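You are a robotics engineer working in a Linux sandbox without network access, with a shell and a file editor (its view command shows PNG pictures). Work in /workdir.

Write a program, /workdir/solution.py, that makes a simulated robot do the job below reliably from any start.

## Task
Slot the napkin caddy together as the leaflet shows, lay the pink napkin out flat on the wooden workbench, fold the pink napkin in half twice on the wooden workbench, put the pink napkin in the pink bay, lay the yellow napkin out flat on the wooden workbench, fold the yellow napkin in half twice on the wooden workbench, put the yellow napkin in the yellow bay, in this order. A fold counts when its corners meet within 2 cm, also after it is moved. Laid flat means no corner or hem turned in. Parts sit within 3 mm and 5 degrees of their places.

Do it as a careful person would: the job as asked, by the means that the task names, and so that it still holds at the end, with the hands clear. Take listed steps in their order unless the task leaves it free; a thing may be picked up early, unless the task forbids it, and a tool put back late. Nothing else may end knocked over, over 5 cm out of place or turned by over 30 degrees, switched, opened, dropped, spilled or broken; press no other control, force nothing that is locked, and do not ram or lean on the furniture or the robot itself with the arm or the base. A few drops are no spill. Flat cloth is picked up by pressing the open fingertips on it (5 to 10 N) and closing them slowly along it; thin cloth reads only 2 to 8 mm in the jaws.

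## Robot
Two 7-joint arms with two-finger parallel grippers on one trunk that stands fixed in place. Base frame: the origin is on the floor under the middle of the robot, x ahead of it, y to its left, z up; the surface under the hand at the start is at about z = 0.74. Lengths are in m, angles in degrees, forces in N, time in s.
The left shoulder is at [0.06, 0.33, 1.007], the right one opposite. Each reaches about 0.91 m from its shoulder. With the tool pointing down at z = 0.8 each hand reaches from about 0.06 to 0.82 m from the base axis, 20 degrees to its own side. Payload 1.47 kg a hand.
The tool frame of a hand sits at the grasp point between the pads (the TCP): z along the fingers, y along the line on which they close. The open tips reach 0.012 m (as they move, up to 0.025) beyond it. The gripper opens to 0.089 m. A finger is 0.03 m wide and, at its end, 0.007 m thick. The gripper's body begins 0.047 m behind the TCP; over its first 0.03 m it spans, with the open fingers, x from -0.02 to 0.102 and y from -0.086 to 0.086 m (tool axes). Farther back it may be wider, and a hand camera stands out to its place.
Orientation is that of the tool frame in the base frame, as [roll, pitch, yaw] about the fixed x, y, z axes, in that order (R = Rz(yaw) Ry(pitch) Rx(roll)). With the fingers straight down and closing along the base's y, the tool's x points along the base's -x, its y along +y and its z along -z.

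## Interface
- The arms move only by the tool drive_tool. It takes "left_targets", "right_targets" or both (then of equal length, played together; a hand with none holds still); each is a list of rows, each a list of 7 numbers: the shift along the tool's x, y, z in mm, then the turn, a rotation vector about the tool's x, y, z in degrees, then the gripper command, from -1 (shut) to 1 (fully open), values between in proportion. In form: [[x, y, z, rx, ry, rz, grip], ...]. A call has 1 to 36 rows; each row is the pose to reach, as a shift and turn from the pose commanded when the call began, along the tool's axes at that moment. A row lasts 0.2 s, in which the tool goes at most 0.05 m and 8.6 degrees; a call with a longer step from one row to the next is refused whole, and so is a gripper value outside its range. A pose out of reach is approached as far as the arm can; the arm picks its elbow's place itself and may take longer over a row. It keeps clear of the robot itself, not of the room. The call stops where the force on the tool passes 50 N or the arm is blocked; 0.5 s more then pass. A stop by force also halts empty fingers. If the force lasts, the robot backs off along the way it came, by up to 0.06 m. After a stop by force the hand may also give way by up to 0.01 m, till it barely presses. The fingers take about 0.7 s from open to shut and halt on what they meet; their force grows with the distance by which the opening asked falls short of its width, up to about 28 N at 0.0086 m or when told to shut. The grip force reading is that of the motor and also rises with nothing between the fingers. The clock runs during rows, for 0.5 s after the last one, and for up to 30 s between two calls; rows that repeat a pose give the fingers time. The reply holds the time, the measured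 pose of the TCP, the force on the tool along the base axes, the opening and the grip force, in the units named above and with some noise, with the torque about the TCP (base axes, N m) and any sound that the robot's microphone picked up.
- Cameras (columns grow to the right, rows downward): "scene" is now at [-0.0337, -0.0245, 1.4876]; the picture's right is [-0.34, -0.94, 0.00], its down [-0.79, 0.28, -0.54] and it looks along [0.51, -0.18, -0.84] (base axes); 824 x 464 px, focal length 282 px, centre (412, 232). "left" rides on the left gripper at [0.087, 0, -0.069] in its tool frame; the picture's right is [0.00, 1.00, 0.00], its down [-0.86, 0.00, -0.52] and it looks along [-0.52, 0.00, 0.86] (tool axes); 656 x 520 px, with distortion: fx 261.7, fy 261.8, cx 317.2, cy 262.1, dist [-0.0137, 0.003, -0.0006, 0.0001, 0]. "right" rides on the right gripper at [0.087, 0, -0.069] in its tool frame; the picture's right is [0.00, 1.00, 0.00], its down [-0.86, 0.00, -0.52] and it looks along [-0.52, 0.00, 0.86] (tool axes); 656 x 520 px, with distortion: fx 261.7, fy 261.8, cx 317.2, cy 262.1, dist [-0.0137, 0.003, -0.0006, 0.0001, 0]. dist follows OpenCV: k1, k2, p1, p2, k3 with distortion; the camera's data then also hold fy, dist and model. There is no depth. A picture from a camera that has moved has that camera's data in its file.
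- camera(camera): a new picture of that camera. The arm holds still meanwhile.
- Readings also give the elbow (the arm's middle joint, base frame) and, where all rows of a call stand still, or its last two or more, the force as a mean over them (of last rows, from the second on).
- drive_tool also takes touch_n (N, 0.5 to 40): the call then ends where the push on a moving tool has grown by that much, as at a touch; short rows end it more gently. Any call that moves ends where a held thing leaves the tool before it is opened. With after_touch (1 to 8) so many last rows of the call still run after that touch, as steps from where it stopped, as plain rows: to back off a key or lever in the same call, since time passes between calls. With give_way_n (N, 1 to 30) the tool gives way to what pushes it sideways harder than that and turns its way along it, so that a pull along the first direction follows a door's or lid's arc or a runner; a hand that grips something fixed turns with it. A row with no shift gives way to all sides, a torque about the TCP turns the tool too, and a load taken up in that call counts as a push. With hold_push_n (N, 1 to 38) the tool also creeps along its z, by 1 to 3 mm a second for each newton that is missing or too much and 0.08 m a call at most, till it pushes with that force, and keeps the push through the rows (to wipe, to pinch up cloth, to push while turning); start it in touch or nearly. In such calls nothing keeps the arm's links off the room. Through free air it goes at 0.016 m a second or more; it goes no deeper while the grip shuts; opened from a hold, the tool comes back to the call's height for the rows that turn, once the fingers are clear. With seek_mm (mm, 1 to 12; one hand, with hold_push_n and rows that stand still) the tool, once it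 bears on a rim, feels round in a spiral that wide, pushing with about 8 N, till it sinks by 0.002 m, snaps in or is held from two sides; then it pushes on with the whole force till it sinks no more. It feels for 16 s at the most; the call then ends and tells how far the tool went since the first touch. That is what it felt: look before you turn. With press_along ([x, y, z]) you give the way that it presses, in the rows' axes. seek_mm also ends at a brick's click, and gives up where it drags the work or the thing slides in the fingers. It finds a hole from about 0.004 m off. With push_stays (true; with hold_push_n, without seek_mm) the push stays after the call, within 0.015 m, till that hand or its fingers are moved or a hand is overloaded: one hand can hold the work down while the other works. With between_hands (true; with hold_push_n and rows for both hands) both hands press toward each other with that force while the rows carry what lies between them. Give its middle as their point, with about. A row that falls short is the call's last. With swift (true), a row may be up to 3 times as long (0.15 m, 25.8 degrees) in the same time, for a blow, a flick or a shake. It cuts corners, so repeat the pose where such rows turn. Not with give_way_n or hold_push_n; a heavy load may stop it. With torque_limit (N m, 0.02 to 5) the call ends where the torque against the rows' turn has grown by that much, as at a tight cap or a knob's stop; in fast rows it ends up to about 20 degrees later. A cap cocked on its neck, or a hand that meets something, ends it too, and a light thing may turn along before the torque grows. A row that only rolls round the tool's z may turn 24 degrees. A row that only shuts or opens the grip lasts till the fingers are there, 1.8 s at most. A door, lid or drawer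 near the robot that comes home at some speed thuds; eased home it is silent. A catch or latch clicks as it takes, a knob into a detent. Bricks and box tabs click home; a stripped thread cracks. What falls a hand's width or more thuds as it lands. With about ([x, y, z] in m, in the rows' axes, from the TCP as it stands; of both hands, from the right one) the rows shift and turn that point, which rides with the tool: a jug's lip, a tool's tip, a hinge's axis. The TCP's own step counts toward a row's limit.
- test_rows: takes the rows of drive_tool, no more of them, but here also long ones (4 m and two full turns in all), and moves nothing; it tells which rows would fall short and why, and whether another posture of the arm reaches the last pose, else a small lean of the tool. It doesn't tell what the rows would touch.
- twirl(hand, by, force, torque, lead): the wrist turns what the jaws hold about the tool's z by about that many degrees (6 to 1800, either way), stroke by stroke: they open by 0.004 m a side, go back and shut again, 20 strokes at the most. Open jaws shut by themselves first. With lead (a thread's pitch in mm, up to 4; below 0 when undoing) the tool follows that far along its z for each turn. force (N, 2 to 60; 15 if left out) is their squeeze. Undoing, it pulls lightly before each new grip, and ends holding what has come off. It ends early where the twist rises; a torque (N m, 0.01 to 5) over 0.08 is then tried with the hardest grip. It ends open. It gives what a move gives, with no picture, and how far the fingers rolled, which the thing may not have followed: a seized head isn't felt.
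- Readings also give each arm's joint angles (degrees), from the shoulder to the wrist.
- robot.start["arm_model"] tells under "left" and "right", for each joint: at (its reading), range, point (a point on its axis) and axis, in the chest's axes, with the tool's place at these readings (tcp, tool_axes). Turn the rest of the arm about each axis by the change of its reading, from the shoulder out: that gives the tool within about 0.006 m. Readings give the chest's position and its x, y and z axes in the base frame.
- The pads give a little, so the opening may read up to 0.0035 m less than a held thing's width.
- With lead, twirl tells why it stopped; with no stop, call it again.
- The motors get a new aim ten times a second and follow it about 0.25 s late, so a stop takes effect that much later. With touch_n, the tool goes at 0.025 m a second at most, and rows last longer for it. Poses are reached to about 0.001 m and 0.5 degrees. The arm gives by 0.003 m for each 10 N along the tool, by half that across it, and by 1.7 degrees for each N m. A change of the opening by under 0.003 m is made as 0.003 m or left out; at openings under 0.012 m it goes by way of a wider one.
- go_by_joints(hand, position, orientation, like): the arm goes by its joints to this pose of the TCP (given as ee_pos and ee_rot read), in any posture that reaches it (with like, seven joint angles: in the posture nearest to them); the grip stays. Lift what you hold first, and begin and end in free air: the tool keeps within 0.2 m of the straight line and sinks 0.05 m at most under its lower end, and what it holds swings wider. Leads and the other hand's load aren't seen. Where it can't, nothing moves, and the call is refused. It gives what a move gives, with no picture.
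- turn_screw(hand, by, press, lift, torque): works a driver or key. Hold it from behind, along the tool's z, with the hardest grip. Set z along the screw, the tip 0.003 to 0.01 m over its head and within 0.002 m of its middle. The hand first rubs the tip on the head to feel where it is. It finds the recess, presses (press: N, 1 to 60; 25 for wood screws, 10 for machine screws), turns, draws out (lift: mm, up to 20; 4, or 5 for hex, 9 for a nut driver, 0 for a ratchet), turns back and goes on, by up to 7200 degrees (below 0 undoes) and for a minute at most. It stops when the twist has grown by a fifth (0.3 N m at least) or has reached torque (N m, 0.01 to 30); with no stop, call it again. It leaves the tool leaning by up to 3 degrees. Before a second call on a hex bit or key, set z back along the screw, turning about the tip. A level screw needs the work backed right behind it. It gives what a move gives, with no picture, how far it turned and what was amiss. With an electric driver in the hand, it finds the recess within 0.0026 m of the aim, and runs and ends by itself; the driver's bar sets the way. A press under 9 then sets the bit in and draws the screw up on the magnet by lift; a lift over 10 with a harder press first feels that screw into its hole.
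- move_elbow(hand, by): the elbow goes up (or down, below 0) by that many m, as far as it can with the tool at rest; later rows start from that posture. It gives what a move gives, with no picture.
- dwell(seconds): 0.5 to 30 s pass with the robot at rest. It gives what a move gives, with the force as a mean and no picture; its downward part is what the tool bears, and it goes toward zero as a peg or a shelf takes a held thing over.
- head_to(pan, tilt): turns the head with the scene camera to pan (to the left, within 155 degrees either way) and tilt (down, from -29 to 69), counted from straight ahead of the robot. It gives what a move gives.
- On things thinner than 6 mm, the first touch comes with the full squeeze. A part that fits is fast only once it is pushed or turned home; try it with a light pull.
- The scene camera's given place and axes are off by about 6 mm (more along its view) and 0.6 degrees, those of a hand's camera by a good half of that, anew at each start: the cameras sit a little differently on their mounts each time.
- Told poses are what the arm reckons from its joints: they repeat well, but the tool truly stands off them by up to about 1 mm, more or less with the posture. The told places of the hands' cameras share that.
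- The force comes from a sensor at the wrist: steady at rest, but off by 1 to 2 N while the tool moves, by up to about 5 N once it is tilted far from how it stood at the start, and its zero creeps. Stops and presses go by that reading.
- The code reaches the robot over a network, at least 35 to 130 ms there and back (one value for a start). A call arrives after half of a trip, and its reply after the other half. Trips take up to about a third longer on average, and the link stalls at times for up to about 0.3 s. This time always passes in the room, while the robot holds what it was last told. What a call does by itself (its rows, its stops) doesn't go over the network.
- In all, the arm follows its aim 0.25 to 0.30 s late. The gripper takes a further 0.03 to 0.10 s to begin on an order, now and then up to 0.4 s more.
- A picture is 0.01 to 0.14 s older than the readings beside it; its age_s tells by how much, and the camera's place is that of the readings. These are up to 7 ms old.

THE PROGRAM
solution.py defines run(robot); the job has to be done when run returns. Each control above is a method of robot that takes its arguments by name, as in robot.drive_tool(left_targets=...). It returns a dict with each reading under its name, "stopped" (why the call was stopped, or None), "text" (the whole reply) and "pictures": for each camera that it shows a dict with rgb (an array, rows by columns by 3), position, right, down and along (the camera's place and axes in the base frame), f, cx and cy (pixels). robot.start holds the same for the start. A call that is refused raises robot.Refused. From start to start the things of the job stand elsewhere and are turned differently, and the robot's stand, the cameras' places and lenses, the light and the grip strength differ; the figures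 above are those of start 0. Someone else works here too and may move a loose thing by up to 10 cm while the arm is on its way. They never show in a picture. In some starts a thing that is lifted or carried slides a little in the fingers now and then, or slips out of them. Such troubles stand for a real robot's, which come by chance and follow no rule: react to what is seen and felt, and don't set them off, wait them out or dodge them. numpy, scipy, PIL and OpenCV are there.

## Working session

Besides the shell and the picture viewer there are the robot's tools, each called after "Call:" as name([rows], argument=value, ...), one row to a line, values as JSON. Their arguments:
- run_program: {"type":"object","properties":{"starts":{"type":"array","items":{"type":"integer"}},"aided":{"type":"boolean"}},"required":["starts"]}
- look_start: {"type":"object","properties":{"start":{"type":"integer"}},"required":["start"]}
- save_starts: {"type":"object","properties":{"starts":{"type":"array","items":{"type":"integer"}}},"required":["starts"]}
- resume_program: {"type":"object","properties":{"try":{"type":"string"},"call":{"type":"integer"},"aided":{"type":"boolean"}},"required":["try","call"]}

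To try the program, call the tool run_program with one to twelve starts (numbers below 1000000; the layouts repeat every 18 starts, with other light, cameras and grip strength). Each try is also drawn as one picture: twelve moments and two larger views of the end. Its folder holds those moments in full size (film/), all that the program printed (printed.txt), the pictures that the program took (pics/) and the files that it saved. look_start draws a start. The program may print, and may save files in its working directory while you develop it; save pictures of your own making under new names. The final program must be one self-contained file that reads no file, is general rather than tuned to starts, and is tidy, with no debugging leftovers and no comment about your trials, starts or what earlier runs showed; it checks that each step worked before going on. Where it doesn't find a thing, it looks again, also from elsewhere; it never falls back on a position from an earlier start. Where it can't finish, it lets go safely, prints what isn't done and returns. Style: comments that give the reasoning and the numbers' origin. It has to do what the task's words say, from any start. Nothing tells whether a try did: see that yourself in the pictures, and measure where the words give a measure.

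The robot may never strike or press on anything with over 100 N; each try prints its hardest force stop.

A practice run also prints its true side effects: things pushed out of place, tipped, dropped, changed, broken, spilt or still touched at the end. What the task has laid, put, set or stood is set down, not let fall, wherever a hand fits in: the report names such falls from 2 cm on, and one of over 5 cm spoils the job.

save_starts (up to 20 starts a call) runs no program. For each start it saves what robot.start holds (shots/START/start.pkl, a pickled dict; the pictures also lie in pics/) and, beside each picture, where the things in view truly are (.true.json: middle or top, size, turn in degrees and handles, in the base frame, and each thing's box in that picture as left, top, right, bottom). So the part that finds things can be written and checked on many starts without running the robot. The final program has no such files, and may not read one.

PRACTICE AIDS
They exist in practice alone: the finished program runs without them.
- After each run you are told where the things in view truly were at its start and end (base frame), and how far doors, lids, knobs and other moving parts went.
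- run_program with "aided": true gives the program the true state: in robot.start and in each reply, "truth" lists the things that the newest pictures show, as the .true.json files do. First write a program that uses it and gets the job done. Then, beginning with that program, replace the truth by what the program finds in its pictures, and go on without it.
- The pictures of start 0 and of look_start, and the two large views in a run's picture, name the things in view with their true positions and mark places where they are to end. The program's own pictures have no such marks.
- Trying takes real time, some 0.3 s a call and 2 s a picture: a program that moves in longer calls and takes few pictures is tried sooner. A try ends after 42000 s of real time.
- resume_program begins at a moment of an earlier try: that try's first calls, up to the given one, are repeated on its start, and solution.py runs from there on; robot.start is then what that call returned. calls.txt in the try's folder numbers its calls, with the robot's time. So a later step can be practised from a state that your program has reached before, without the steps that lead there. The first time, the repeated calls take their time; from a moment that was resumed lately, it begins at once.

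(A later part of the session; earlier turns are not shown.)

View /workdir/dev/v.png

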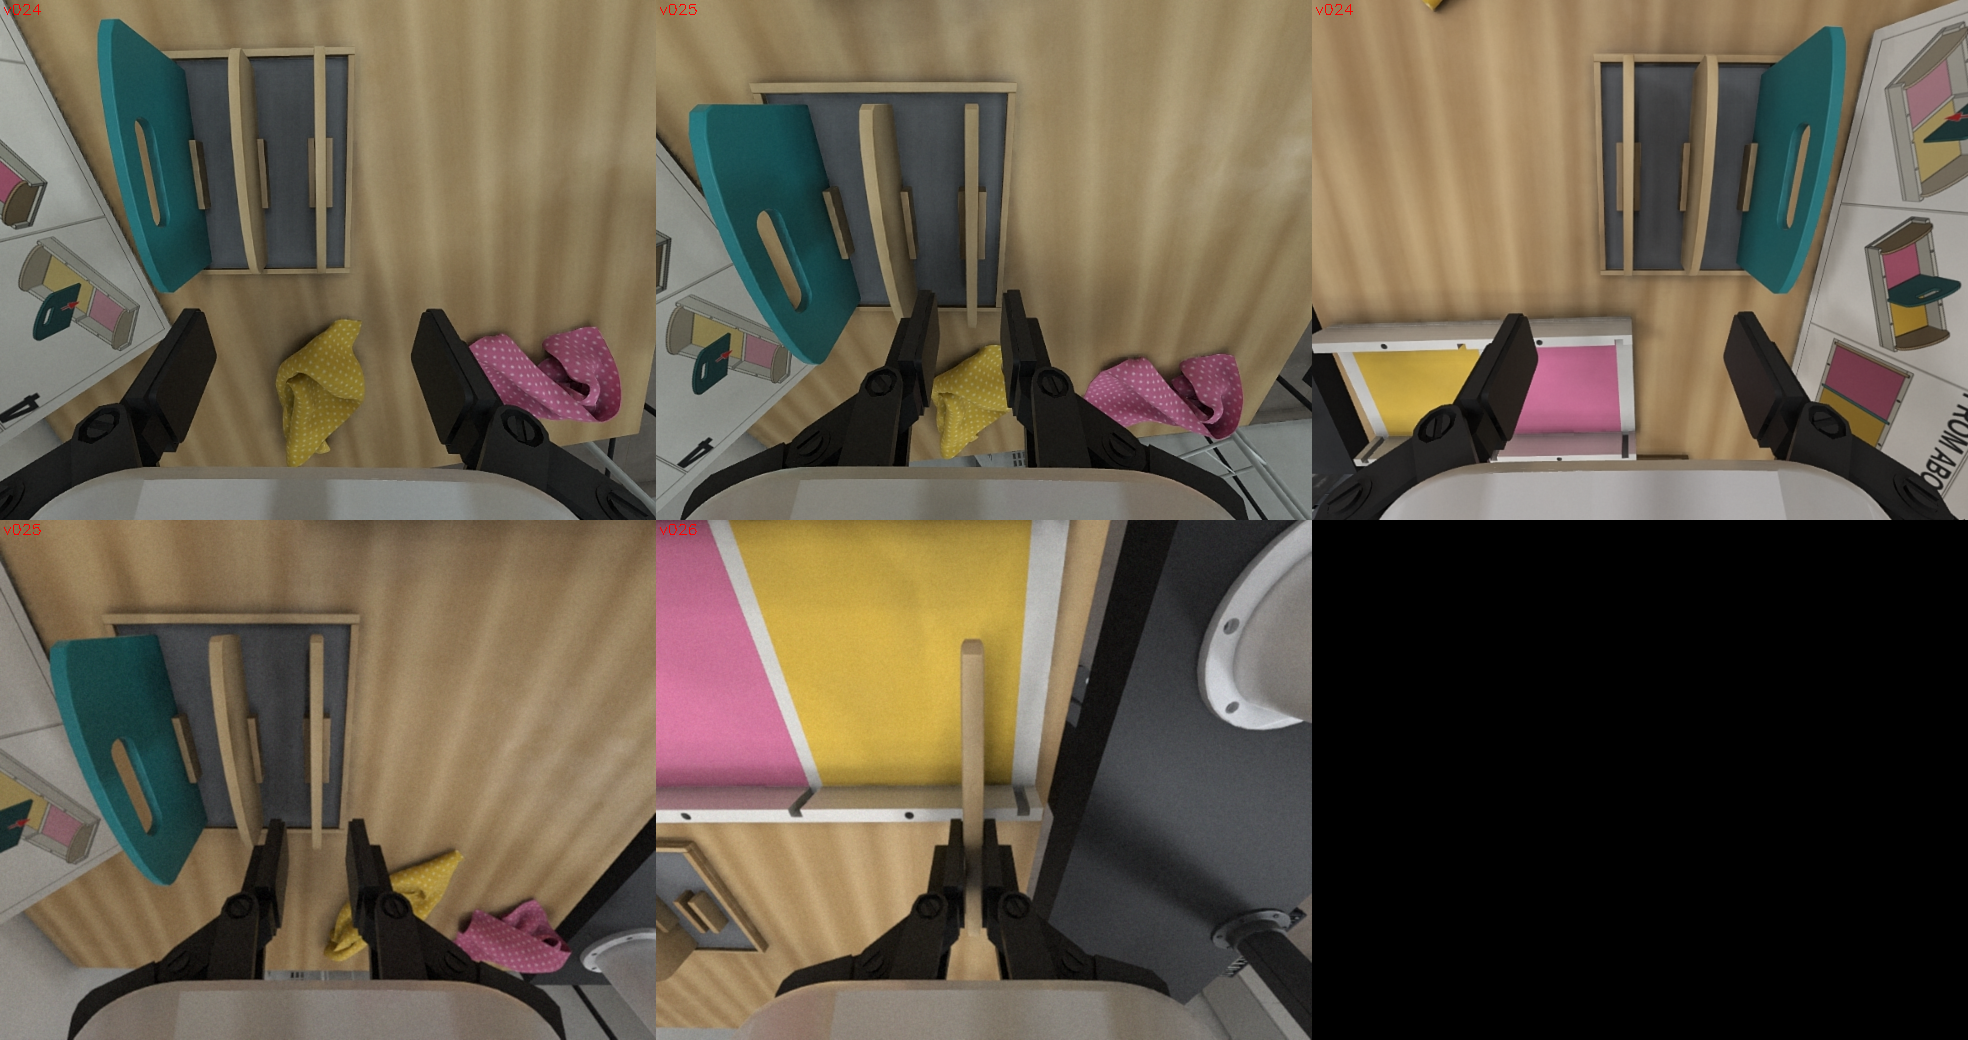

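```bash
cd /workdir; ls; ls dev runs; wc -l dev/*.py; cat dev/build.sh
```

```text
dev
pics
runs
shots
solution.py
start0
dev:
all0.png
all1.png
base0.py
build.sh
dbg.py
evalc.py
exp1.py
exp2.py
exp3.py
exp4.py
exp5.py
m1.py
m2.py
m3.py
m4.py
mont.py
p1_core.py
p2_camera.py
p3_hands.py
p4_shapes.py
p5_assembly.py
p6_outline.py
sheet.py
t1.py
t2.py
tools.py
v.png
v2.png
xlib.py

runs:
002_start1
003_start9
004_start9
005_start9
006_start1
006_start10
006_start17
006_start5
007_start1
007_start10
007_start14
007_start19
007_start28
007_start4
007_start6
007_start8
008_start8
009_start11
009_start12
009_start20
009_start24
010_start11
010_start12
010_start20
011_start21
011_start32
012_start21
013_start21
013_start29
013_start32
   75 dev/base0.py
   37 dev/dbg.py
   24 dev/evalc.py
   86 dev/exp1.py
   26 dev/exp2.py
   33 dev/exp3.py
    5 dev/exp4.py
   22 dev/exp5.py
   26 dev/m1.py
   12 dev/m2.py
   26 dev/m3.py
   13 dev/m4.py
   16 dev/mont.py
  167 dev/p1_core.py
  128 dev/p2_camera.py
   75 dev/p3_hands.py
  169 dev/p4_shapes.py
  267 dev/p5_assembly.py
   98 dev/p6_outline.py
   22 dev/sheet.py
   20 dev/t1.py
   30 dev/t2.py
   17 dev/tools.py
    8 dev/xlib.py
 1402 total
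#!/bin/sh
# build.sh files... : concatenates dev parts into solution.py
cd /workdir/dev && cat "$@" > ../solution.py && python3 -m py_compile ../solution.py && rm -rf ../__pycache__
```

```bash
cd /workdir/dev; cat p1_core.py p2_camera.py p3_hands.py
```

```text
import itertools

import cv2
import numpy as np
from scipy import ndimage
from scipy.optimize import least_squares
from scipy.spatial import cKDTree
from scipy.spatial.transform import Rotation

HANDS = ("left", "right")
SHOULDER = {"left": np.array([0.06, 0.33]), "right": np.array([0.06, -0.33])}
FULL_GAP = 0.089                            # the gripper's widest opening
CAMERA_IN_TOOL = np.array([0.087, 0.0, -0.069])
FINGERS_DOWN = np.diag([-1.0, 1.0, -1.0])   # tool axes at yaw 0: the camera is on the robot's side
KEEP = np.nan                               # in a pose: leave this number as it is


class Failed(Exception):
    """A step that could not be done; the message says which."""


def unit(v):
    return np.asarray(v, float) / max(np.linalg.norm(v), 1e-12)


def heading(v):
    return np.degrees(np.arctan2(v[1], v[0]))


def direction(degrees):
    return np.array([np.cos(np.radians(degrees)), np.sin(np.radians(degrees))])


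def wrap(degrees, period=360.0):
    return (degrees + period / 2) % period - period / 2


def turn_z(degrees):
    return Rotation.from_euler("z", degrees, degrees=True).as_matrix()


def pose(xy=(KEEP, KEEP), z=KEEP, yaw=KEEP, pitch=KEEP, roll=KEEP, gap=KEEP):
    """A hand's pose as 7 numbers. Yaw is not wrapped, so that it also tells the wrist's winding;
    pitch leans the fingers to the camera's side, roll along the closing line; gap 0 is shut."""
    return np.array([xy[0], xy[1], z, yaw, pitch, roll, gap], float)


def tool_axes(q):
    return Rotation.from_euler("ZYX", [q[3], q[4], -q[5]], degrees=True).as_matrix() @ FINGERS_DOWN


def wrist_middle(hand, xy):
    """The yaw at which the last joint is in the middle of its range: camera away from the shoulder."""
    return heading(np.asarray(xy[:2]) - SHOULDER[hand]) + (180.0 if hand == "left" else -180.0)


class Arms:
    """Moves the hands through poses in the base frame and keeps the newest readings."""

    def __init__(self, robot):
        self.robot = robot
        self.reading = robot.start if "left_ee_pos" in robot.start else robot.dwell(seconds=0.5)
        self.gap = {h: self.opening(h) * (self.opening(h) > 0.012) for h in HANDS}
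        self.aim = {h: self.at(h) for h in HANDS}

    def opening(self, hand):
        return self.reading[hand + "_opening"]

    def force(self, hand):
        return np.array(self.reading.get(hand + "_mean force", self.reading[hand + "_contact_force"]))

    def torque(self, hand):
        return np.array(self.reading[hand + "_ft_torque"])

    def axes(self, hand):
        return Rotation.from_euler("xyz", self.reading[hand + "_ee_rot"], degrees=True).as_matrix()

    def at(self, hand):
        """The measured pose, with the yaw unwrapped by the last joint's angle."""
        place = np.array(self.reading[hand + "_ee_pos"])
        yaw, pitch, roll = Rotation.from_matrix(self.axes(hand) @ FINGERS_DOWN).as_euler("ZYX", degrees=True)
        wrist = self.reading[hand + "_joint angles"][6]
        near = wrist_middle(hand, place) + (wrist if hand == "left" else -wrist)
        return pose(place, place[2], near + wrap(yaw - near), pitch, -roll, self.gap[hand])

    def arrived(self, hand, planned=None):
        """Keeps track of the commanded pose, from which rows count. The tool lands up to 0.5 mm and
        0.25 degrees beside it, anew each time, so the readings only correct it by a third."""
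        self.aim[hand] = self.at(hand)
        if planned is not None:
            off = self.aim[hand] - planned
            if np.abs(off[:3]).max() < 0.0015 and np.abs(off[3:6]).max() < 0.7:
                self.aim[hand] = planned + off / 3

    def rows(self, hand, poses):
        origin, axes = self.aim[hand][:3], tool_axes(self.aim[hand])
        return [[*(axes.T @ (q[:3] - origin) * 1000),
                 *Rotation.from_matrix(axes.T @ tool_axes(q)).as_rotvec(degrees=True),
                 float(np.clip(2 * q[6] / FULL_GAP - 1, -1, 1))] for q in poses]

    def sample(self, paths, step, turn):
        """Cuts the hands' paths into rows that are played together. The gap changes at the
        start of a leg, since in-between openings under 12 mm make the fingers open again."""
        last = {h: self.aim[h] for h in paths}
        samples = {h: [] for h in paths}
        for leg in zip(*paths.values()):
            goal = {h: np.where(np.isnan(q), last[h], q) for h, q in zip(paths, leg)}
            change = [goal[h] - last[h] for h in paths]
            count = max(max(np.linalg.norm(d[:3]) / step, np.linalg.norm(d[3:6]) / turn) for d in change)
            count = max(1, int(np.ceil(count - 1e-6)))
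            for h in paths:
                part = np.linspace(last[h], goal[h], count + 1)[1:]
                part[:, 6] = goal[h][6]
                samples[h].extend(part)
            last = goal
        return samples

    def move(self, paths, step=0.04, turn=7.0, **options):
        """Plays {hand: [poses]}; step and turn are per row of 0.2 s. Returns why it stopped, or None."""
        samples = self.sample(paths, step, turn)
        total = len(next(iter(samples.values())))
        # A call has 36 rows, and its rotation vectors are only safe up to half a turn.
        chunk = 36 if turn <= 8 else 7
        for first in range(0, total, chunk):
            part = {h: samples[h][first:first + chunk] for h in paths}
            self.reading = self.robot.drive_tool(**{h + "_targets": self.rows(h, part[h]) for h in paths}, **options)
            for h in paths:
                self.gap[h] = part[h][-1][6]
                self.arrived(h, None if self.reading["stopped"] else part[h][-1])
            if self.reading["stopped"]:
                return self.reading["stopped"]
        return None

    def go(self, hand, *poses, **options):
        return self.move({hand: poses}, **options)

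    def shift(self, hand, by, **options):
        goal = self.aim[hand].copy()
        goal[:3] += by
        return self.go(hand, goal, **options)

    def still(self, gaps, **options):
        """Rows that stand still and only set the gaps: {hand: [gap, ...]}."""
        rows = {h + "_targets": [[0] * 6 + [float(np.clip(2 * g / FULL_GAP - 1, -1, 1))] for g in gaps[h]] for h in gaps}
        self.reading = self.robot.drive_tool(**rows, **options)
        for h in gaps:
            self.gap[h] = self.aim[h][6] = gaps[h][-1]
            self.arrived(h, None if options else self.aim[h])
        return self.reading["stopped"]

    def swing(self, hand, goal):
        """To a pose by the joints, elbow straight up. Rows alone let the elbow wander, and near the
        shoulder that can leave the first joint at its end."""
        mirror = 1 if hand == "right" else -1
        like = [mirror * heading(goal[:2] - SHOULDER[hand]), 20, 0, 100, 0, 70, mirror * (wrist_middle(hand, goal) - goal[3])]
        turn = Rotation.from_matrix(tool_axes(goal)).as_euler("xyz", degrees=True)
        try:
            self.reading = self.robot.go_by_joints(hand=hand, position=goal[:3].tolist(), orientation=turn.tolist(), like=like)
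            self.arrived(hand, np.append(goal[:6], self.gap[hand]))
        except self.robot.Refused:
            self.go(hand, goal)

    def rest(self, seconds=0.5):
        self.reading = self.robot.dwell(seconds=seconds)

    def picture(self, camera):
        return self.robot.camera(camera=camera)["pictures"][camera]


class Frame:
    """A rigid placement: an origin and three axes (columns) in the base frame."""

    def __init__(self, origin, axes):
        self.origin, self.axes = np.array(origin, float), axes

    @classmethod
    def level(cls, xy, z, yaw):
        return cls([xy[0], xy[1], z], turn_z(yaw))

    @property
    def xy(self):
        return self.origin[:2]

    @property
    def yaw(self):
        return heading(self.axes[:, 0])

    def out(self, local):
        return self.origin + np.asarray(local, float) @ self.axes.T

    def into(self, points):
        return (np.asarray(points, float) - self.origin) @ self.axes

    def nudged(self, six):
        """Shifted (mm) and turned (degrees) along and about its own axes."""
        return Frame(self.out(np.asarray(six[:3]) / 1000), self.axes @ Rotation.from_rotvec(six[3:], degrees=True).as_matrix())

    def carried(self, before, after):
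        """Where this frame gets to if it rides on something that goes from before to after."""
        return Frame(after.out(before.into(self.origin)), after.axes @ before.axes.T @ self.axes)


class View:
    """One picture with its camera: maps between base-frame points and pixels."""

    def __init__(self, picture, camera="scene", mount=np.zeros(6)):
        self.rgb, self.camera = picture["rgb"], camera
        axes = np.column_stack([picture["right"], picture["down"], picture["along"]])
        self.told = Frame(picture["position"], Rotation.from_matrix(axes).as_matrix())
        self.frame = self.told.nudged(mount)
        self.lens = np.array([[picture["f"], 0, picture["cx"]], [0, picture.get("fy", picture["f"]), picture["cy"]], [0, 0, 1]])
        self.dist = np.array(picture.get("dist", np.zeros(5)), float)
        self.smooth = cv2.GaussianBlur(self.rgb.astype(np.float32), (0, 0), 0.7)
        self.wood = wood_hue(self.rgb)

    def project(self, points):
        local = self.frame.into(points)
        depth = np.maximum(local[..., 2], 1e-4)
        x, y = np.clip(local[..., 0] / depth, -2, 2), np.clip(local[..., 1] / depth, -2, 2)
        k1, k2, p1, p2, k3 = self.dist
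        r2 = x * x + y * y
        radial = 1 + r2 * (k1 + r2 * (k2 + r2 * k3))
        u = x * radial + 2 * p1 * x * y + p2 * (r2 + 2 * x * x)
        v = y * radial + p1 * (r2 + 2 * y * y) + 2 * p2 * x * y
        return np.stack([u * self.lens[0, 0] + self.lens[0, 2], v * self.lens[1, 1] + self.lens[1, 2]], -1)

    def sees(self, pixels):
        """True where a pixel is in the picture and clear of the hand's own wide-open fingers."""
        u, v = pixels[..., 0], pixels[..., 1]
        inside = (u > 1) & (v > 1) & (u < self.rgb.shape[1] - 2) & (v < self.rgb.shape[0] - 2)
        if self.camera == "scene":
            return inside
        # The open fingers rise from row 440 to row 295, 85 to 190 px either side of the middle.
        side = np.abs(u - self.lens[0, 2])
        return inside & (v < 440) & ((v < 290) | (side < 75) | (side > 150 + 1.1 * (v - 290)))

    def rays(self, pixels):
        flat = cv2.undistortPoints(np.asarray(pixels, float).reshape(-1, 1, 2), self.lens, self.dist).reshape(-1, 2)
        return np.column_stack([flat, np.ones(len(flat))]) @ self.frame.axes.T

    def on_plane(self, pixels, z):
        rays = self.rays(pixels)
        return self.frame.origin + rays * ((z - self.frame.origin[2]) / rays[:, 2])[:, None]


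class TopView:
    """A picture redrawn as a map of a level plane: rows run along x, columns along y."""

    def __init__(self, view, centre, half, z, cell=0.001):
        self.cell, self.z = cell, z
        self.corner = np.asarray(centre[:2]) - half
        count = (2 * np.broadcast_to(half, 2) / cell).astype(int)
        grid = self.place(np.moveaxis(np.indices(count), 0, -1))
        pixels = view.project(np.dstack([grid, np.full(count, z)])).astype(np.float32)
        self.rgb = cv2.remap(view.rgb, pixels[..., 0], pixels[..., 1], cv2.INTER_CUBIC)
        self.seen = view.sees(pixels)
        self.wood = view.wood
        self.grid = grid

    def place(self, cells):
        return self.corner + np.asarray(cells) * self.cell

    def sample(self, image, places):
        cells = (np.asarray(places) - self.corner) / self.cell
        return ndimage.map_coordinates(image.astype(np.float32), np.moveaxis(cells, -1, 0), order=1)


def hues(rgb, blur=0.8):
    """Log ratios red/green and green/blue: shade leaves them alone, a colour cast only shifts them."""
    logs = np.log(cv2.GaussianBlur(rgb.astype(np.float32), (0, 0), blur) + 4.0)
    return logs[..., 0] - logs[..., 1], logs[..., 1] - logs[..., 2]


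def wood_hue(rgb):
    """The bench's two ratios and its brightness in this picture; it is the commonest tan thing in view."""
    red, green = hues(rgb)
    tan = (red > 0.05) & (red < 0.4) & (green > 0.18) & (green < 0.58) & (rgb.max(2) > 60)
    if tan.sum() < 500:
        return 0.2, 0.37, 130.0
    return np.median(red[tan]), np.median(green[tan]), np.median(rgb[..., 1][tan])


def colour_masks(rgb, wood):
    """Sorts pixels by their ratios, counted from the bench's: pink is at (+0.4, -0.55), yellow at
    (0, +0.5), teal at (-1, -0.3), white and grey at (-0.18, -0.31). The cuts lie half way."""
    red, green = hues(rgb)
    red, green, light = red - wood[0], green - wood[1], rgb[..., 1] / wood[2]
    lit = rgb.max(2) > 30
    plain = lit & (np.abs(red + 0.18) < 0.13) & (np.abs(green + 0.33) < 0.17)
    return {"pink": lit & (red - green > 0.45) & (red > 0.08),
            "yellow": lit & (red - green < -0.25) & (red > -0.2) & (green > 0.22),
            "teal": lit & (red < -0.55) & (green < 0),
            "wood": lit & (np.abs(red) < 0.13) & (np.abs(green) < 0.17),
            "white": plain & (light > 0.95),
            "grey": plain & (light <= 0.95)}


BENCH = 0.74
TRAVEL_Z = 0.93             # a board in the hand then clears the divider's top (0.848) by 15 mm
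PARKING = {"left": pose((0.27, 0.47), 1.0, 110.0, 0, 0), "right": pose((0.27, -0.55), 1.0, -110.0, 0, 0)}


def other(hand):
    return HANDS[hand == "left"]


def reach_left(hand, q):
    """Metres of reach to spare. From the arm model: the wrist's centre is 0.247 behind the TCP and
    0.076 beside the tool's axis, and upper arm and forearm span 0.645."""
    along = tool_axes(q)[:, 2]
    wrist = q[:3] - 0.247 * along - [*SHOULDER[hand], 1.007]
    return 0.645 - np.hypot(np.linalg.norm(wrist - (wrist @ along) * along) - 0.076, wrist @ along)


def reachable(hand, q, spare=0.008):
    return reach_left(hand, q) > spare and abs(q[3] - wrist_middle(hand, q)) < 170


def wound(hand, xy, yaw, period=360.0):
    """Of the yaws that differ by whole periods, the one that leaves the wrist most room."""
    middle = wrist_middle(hand, xy)
    return middle + wrap(yaw - middle, period)


def look_pose(hand, xy, height, yaw, pitch=13.0):
    """The camera above a place, or as near to that as the arm gets. Leaning by 13 degrees puts
    the place in the middle of that part of the picture which the fingers leave free."""
    q = pose(xy, BENCH + height, yaw, pitch, 0, FULL_GAP)
    q[:3] -= tool_axes(q) @ CAMERA_IN_TOOL
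    while reach_left(hand, q) < 0.015:
        q[:2] += 0.01 * unit(SHOULDER[hand] - q[:2])
    return q


class Worker(Arms):
    """The arms with their cameras, and what has been learnt about the bench so far."""

    def __init__(self, robot):
        super().__init__(robot)
        self.mounts = {camera: np.zeros(6) for camera in (*HANDS, "scene")}
        self.parked = set()

    def tool(self, hand):
        return Frame(self.at(hand)[:3], self.axes(hand))

    def view(self, camera):
        return View(self.picture(camera), camera, self.mounts[camera])

    def travel(self, goals, height=TRAVEL_Z):
        """Empty hands go up, across and down to {hand: pose}."""
        self.parked -= set(goals)
        far = [h for h, q in goals.items() if np.linalg.norm(q[:2] - self.aim[h][:2]) > 0.1 or abs(q[3] - self.aim[h][3]) > 40]
        low = [h for h in goals if self.aim[h][2] < (height if h in far else min(height, goals[h][2])) - 0.01]
        if low:
            self.move({h: [pose(z=height)] for h in low})
        for h in far:
            self.swing(h, np.where(np.arange(7) == 2, max(height, goals[h][2]), goals[h]))
        return self.move({h: [pose(q, max(q[2], self.aim[h][2]), *q[3:]), q, q] for h, q in goals.items()})

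    def park(self, *hands):
        goals = {h: PARKING[h] for h in hands if h not in self.parked}
        if goals:
            self.travel(goals)
            self.parked |= set(goals)

    def look(self, hand, xy, height, yaw, pitch=13.0):
        """A picture from above a place, with the other hand out of the way."""
        self.park(other(hand))
        self.travel({hand: look_pose(hand, xy, height, yaw, pitch)})
        return self.view(hand)
```

```bash
cd /workdir/dev; cat p4_shapes.py
```

```text
# Sizes of the caddy's parts and trays, measured on close pictures. Each thing's frame lies in the
# middle of its underside, with x along its length; the base's x points from the pink bay to the yellow.
BASE_Z = BENCH + 0.008      # top of the base, on which the parts end up
TRAY_Z = BENCH + 0.006      # floors of the trays
BAY_X = 0.0835              # bay middles, dowels and holes lie this far from the middle
SIDE_Y = 0.087              # a side's middle plane, from the base's axis
END_X = 0.167               # the end grooves
BOARD_PITCH = 0.06          # spacing of the boards in their tray

# Weights of red, green and blue that make a thing brighter than what lies round it.
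CONTRAST = {"pink": (1, -1, 0), "yellow": (0.5, 0.5, -1), "white": (0, 0.5, 0.5), "grey": (-1, 0, 1),
            "teal": (-1, 1, 0), "wood on grey": (1, 0, -1), "wood on pink": (-1, 2, -1), "wood on yellow": (-0.5, -0.5, 1)}


def box(x, y, half_x, half_y):
    return np.array([x, y]) + np.array([[-1, -1], [1, -1], [1, 1], [-1, 1]]) * [half_x, half_y]


def edge(corners, height, contrast, spacing=0.004, closed=True):
    """Rows of (point, tangent, contrast weights) along a line that has the thing on its left."""
    ends = np.roll(corners, -1, 0) if closed else corners[1:]
    rows = []
    for a, b in zip(corners, ends):
        count = max(1, int(np.linalg.norm(b - a) / spacing))
        for t in (np.arange(count) + 1) / (count + 1):
            x, y = a + t * (b - a)
            rows.append([x, y, height(x) if callable(height) else height, *unit(b - a), 0, *CONTRAST[contrast]])
    return np.array(rows)


class Shape:
    """How a thing looks from above: coloured patches to search for, and edges to measure by."""

    def __init__(self, name, z, edges, patches=(), top=0.0, height=0.0, thickness=0.0):
        self.name, self.z, self.edges = name, z, np.vstack(edges)
        self.patches, self.top = patches, top
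        self.height, self.thickness = height, thickness


def side_shape():
    """A side with its grooves toward +y: 362 x 12 x 32 mm, grooves 9 x 7 mm, holes of 6.8 mm."""
    inner = [[x + dx, y] for x in (END_X, 0, -END_X) for dx, y in ((0.0045, 0.006), (0.0045, -0.001), (-0.0045, -0.001), (-0.0045, 0.006))]
    outline = np.array([[-0.181, -0.006], [0.181, -0.006], [0.181, 0.006], *inner, [-0.181, 0.006]])
    holes = [[x, 0] + 0.00345 * direction(np.arange(360, 0, -22.5)).T for x in (-BAY_X, BAY_X)]
    grooves = [edge(np.array(inner[k:k + 4]), 0.032, "white", 0.0015, closed=False) for k in (0, 4, 8)]
    patches = [(("white",), box(0, 0, 0.18, 0.005), 1.0), (("white",), box(0, 0.022, 0.17, 0.005), -0.3),
               (("white",), box(0, -0.022, 0.17, 0.005), -0.3),
               (("white",), box(0.195, 0, 0.01, 0.005), -0.2), (("white",), box(-0.195, 0, 0.01, 0.005), -0.2),
               (("pink", "yellow"), box(0, 0, 0.17, 0.02), -2.0)]
    return Shape("side", TRAY_Z, [edge(outline, 0.032, "white"), *grooves, *(edge(h, 0.032, "white") for h in holes)],
                 patches, top=0.032, height=0.032, thickness=0.012)


def board_shape(name, height, contrast, in_tray=False):
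    """A board of 175 x 8 mm whose top is an elliptic arch that drops by 24 mm to the ends.
    In the tray its ends are lost against the rim, so the floor's edges stand in for them."""
    def arch(x):
        return height - 0.024 * (1 - np.sqrt(max(1 - (x / 0.0875) ** 2, 0)))

    def both(start, stop, *style):
        return [edge(np.array([start, stop]) * s, *style, closed=False) for s in (1, -1)]
    faces = both([-0.082, -0.004], [0.082, -0.004], arch, contrast, 0.003)
    if in_tray:
        ends = both([0.094, -0.022], [0.094, 0.022], 0, "grey", 0.003)
    else:
        ends = both([0.0875, -0.003], [0.0875, 0.003], height - 0.024, contrast, 0.0006)
    patches = [(("teal",), box(0, 0, 0.08, 0.02), 1.0)]         # only the divider is ever searched for by itself
    return Shape(name, TRAY_Z, faces + ends, patches, 0.05, height, 0.008)


BASE = Shape("caddy", BASE_Z,
             [edge(box(-BAY_X, 0, 0.078, 0.081), 0, "pink"), edge(box(BAY_X, 0, 0.078, 0.081), 0, "yellow")],
             [(("pink",), box(-BAY_X, 0, 0.076, 0.079), 0.5), (("yellow",), box(BAY_X, 0, 0.076, 0.079), 0.5),
              (("pink", "yellow"), box(0, 0.095, 0.17, 0.01), -0.2), (("pink", "yellow"), box(0, -0.095, 0.17, 0.01), -0.2)])
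SIDE = side_shape()
DIVIDER = board_shape("divider", 0.1, "teal", in_tray=True)
END_BOARD = board_shape("end board", 0.06, "wood on grey", in_tray=True)
# The tray's x runs from the first end board to the divider; the boards stand across it.
BOARD_TRAY = Shape("board tray", TRAY_Z,
                   [edge(box(0, 0, 0.084, 0.094), 0, "grey")],
                   [(("grey", "teal"), box(0, 0, 0.082, 0.094), 0.8), (("teal",), box(0.072, 0, 0.012, 0.085), 0.4),
                    (("grey",), box(-0.095, 0, 0.01, 0.1), -0.3), (("grey", "teal"), box(-0.02, 0.107, 0.07, 0.01), -0.3),
                    (("grey", "teal"), box(-0.02, -0.107, 0.07, 0.01), -0.3)])


def search(view, shape, centre, half, cell=0.004):
    """Slides and turns a shape's patches over a top view. Returns the best level frame and its score."""
    top = TopView(view, centre, half, shape.z + shape.top, cell)
    masks = colour_masks(top.rgb, top.wood)
    layers = [(np.any([masks[c] for c in colours], 0) & top.seen).astype(np.float32) for colours, _, _ in shape.patches]
    size = int(0.22 / cell)

    def best_at(yaw):
        score = 0
        for layer, (_, corners, weight) in zip(layers, shape.patches):
            kernel = np.zeros((2 * size + 1, 2 * size + 1), np.uint8)
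            cells = corners @ turn_z(yaw)[:2, :2].T / cell + size
            cv2.fillPoly(kernel, [np.round(cells[:, ::-1] * 16).astype(np.int32)], 1, shift=4)
            score = score + weight * cv2.filter2D(layer, -1, kernel.astype(np.float32) / kernel.sum(), borderType=cv2.BORDER_CONSTANT)
        where = np.unravel_index(score.argmax(), score.shape)
        return score[where], yaw, top.place(where)

    rough = max(map(best_at, np.arange(-180, 180, 6.0)), key=lambda found: found[0])
    score, yaw, xy = max(map(best_at, rough[1] + np.arange(-4, 4.5, 1.0)), key=lambda found: found[0])
    return Frame.level(xy, shape.z, yaw), score


def edge_hits(view, shape, frame, reach):
    """Looks across each of a shape's edge points, within reach (m), for the sharpest fall in contrast.
    Returns the points that have one, the pixels where it is, and the edge's normals there."""
    points = frame.out(shape.edges[:, :3])
    pixels = view.project(points)
    along = view.project(points + 0.001 * shape.edges[:, 3:6] @ frame.axes.T) - pixels
    normals = along[:, ::-1] * [-1, 1] / (np.linalg.norm(along, axis=1, keepdims=True) + 1e-9)
    span = np.clip(reach * view.lens[0, 0] / np.linalg.norm(points - view.frame.origin, axis=1), 1.5, 29)
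    steps = np.arange(-30, 30.1, 0.2)
    probe = (pixels[:, None] + steps[:, None] * normals[:, None]).astype(np.float32)
    profile = np.einsum("nsc,nc->ns", cv2.remap(view.smooth, probe[..., 0], probe[..., 1], cv2.INTER_CUBIC), shape.edges[:, 6:])
    steps, fall = steps[5:-5], profile[:, :-10] - profile[:, 10:]
    fall[np.abs(steps) > span[:, None]] = 0
    offset = steps[fall.argmax(1)]
    inside = (pixels > 3).all(1) & (pixels < [view.rgb.shape[1] - 4, min(view.rgb.shape[0] - 4, 460)]).all(1)
    good = inside & (fall.max(1) > 7) & (np.abs(offset) < span - 0.3)     # 7 grey levels: well above the grain
    return shape.edges[good, :3], (pixels + offset[:, None] * normals)[good], normals[good]


def misses(view, frame, hits):
    points, pixels, normals = hits
    return ((view.project(frame.out(points)) - pixels) * normals).sum(1)


def fit(view, shape, frame, doubt=(20, 20, 0, 0, 0, 10), reaches=(0.008, 0.003, 0.0012)):
    """Settles a shape on its edges. doubt tells how far (mm, degrees) each of the frame's six freedoms
    may be off. Returns the frame and the edge points that lie within 0.8 px of the picture's."""
    doubt, change = np.array(doubt, float), np.zeros(6)
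    for reach in reaches:
        hits = edge_hits(view, shape, frame.nudged(change * doubt), reach)

        def residual(change):
            return np.concatenate([misses(view, frame.nudged(change * doubt), hits), 0.5 * change])
        change = least_squares(residual, change, loss="cauchy", f_scale=max(0.4, 250 * reach), max_nfev=40).x
    frame = frame.nudged(change * doubt)
    return frame, hits[0][np.abs(misses(view, frame, hits)) < 0.8]


def calibrate(views, base):
    """Finds how each hand's camera really sits on its mount, from several pictures of the base.
    The mounts are off by about 4 mm and 0.4 degrees, each told pose by 0.4 mm and 0.05 degrees.
    Returns the base, the mounts, and the most that any picture had to be shifted (mm)."""
    doubt = np.array([20, 20, 0.3, 0.03, 0.03, 10] + [4, 4, 5, 0.4, 0.4, 0.4] * 2 + [0.4, 0.4, 0.4, 0.05, 0.05, 0.05] * len(views))
    hits = []
    for view in views:
        own, _ = fit(view, BASE, base, (20, 20, 5, 1, 1, 10), (0.02, 0.008, 0.003))
        found = edge_hits(view, BASE, own, 0.0015)
        hits.append([part[np.abs(misses(view, own, found)) < 0.8] for part in found])

    def residual(change):
        values = (change * doubt).reshape(-1, 6)
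        frame = base.nudged(values[0])
        for view, own in zip(views, values[3:]):
            view.frame = view.told.nudged(values[1 + HANDS.index(view.camera)]).nudged(own)
        # Edges are found to 0.2 px, but neighbouring points err alike: each counts as 0.5 px.
        return np.concatenate([misses(view, frame, h) / 0.5 for view, h in zip(views, hits)] + [change])

    values = (least_squares(residual, np.zeros(len(doubt)), max_nfev=15).x * doubt).reshape(-1, 6)
    strain = np.abs(values[3:, :3]).max() if min(len(h[0]) for h in hits) > 100 else np.inf
    return base.nudged(values[0]), dict(zip(HANDS, values[1:3])), strain
```

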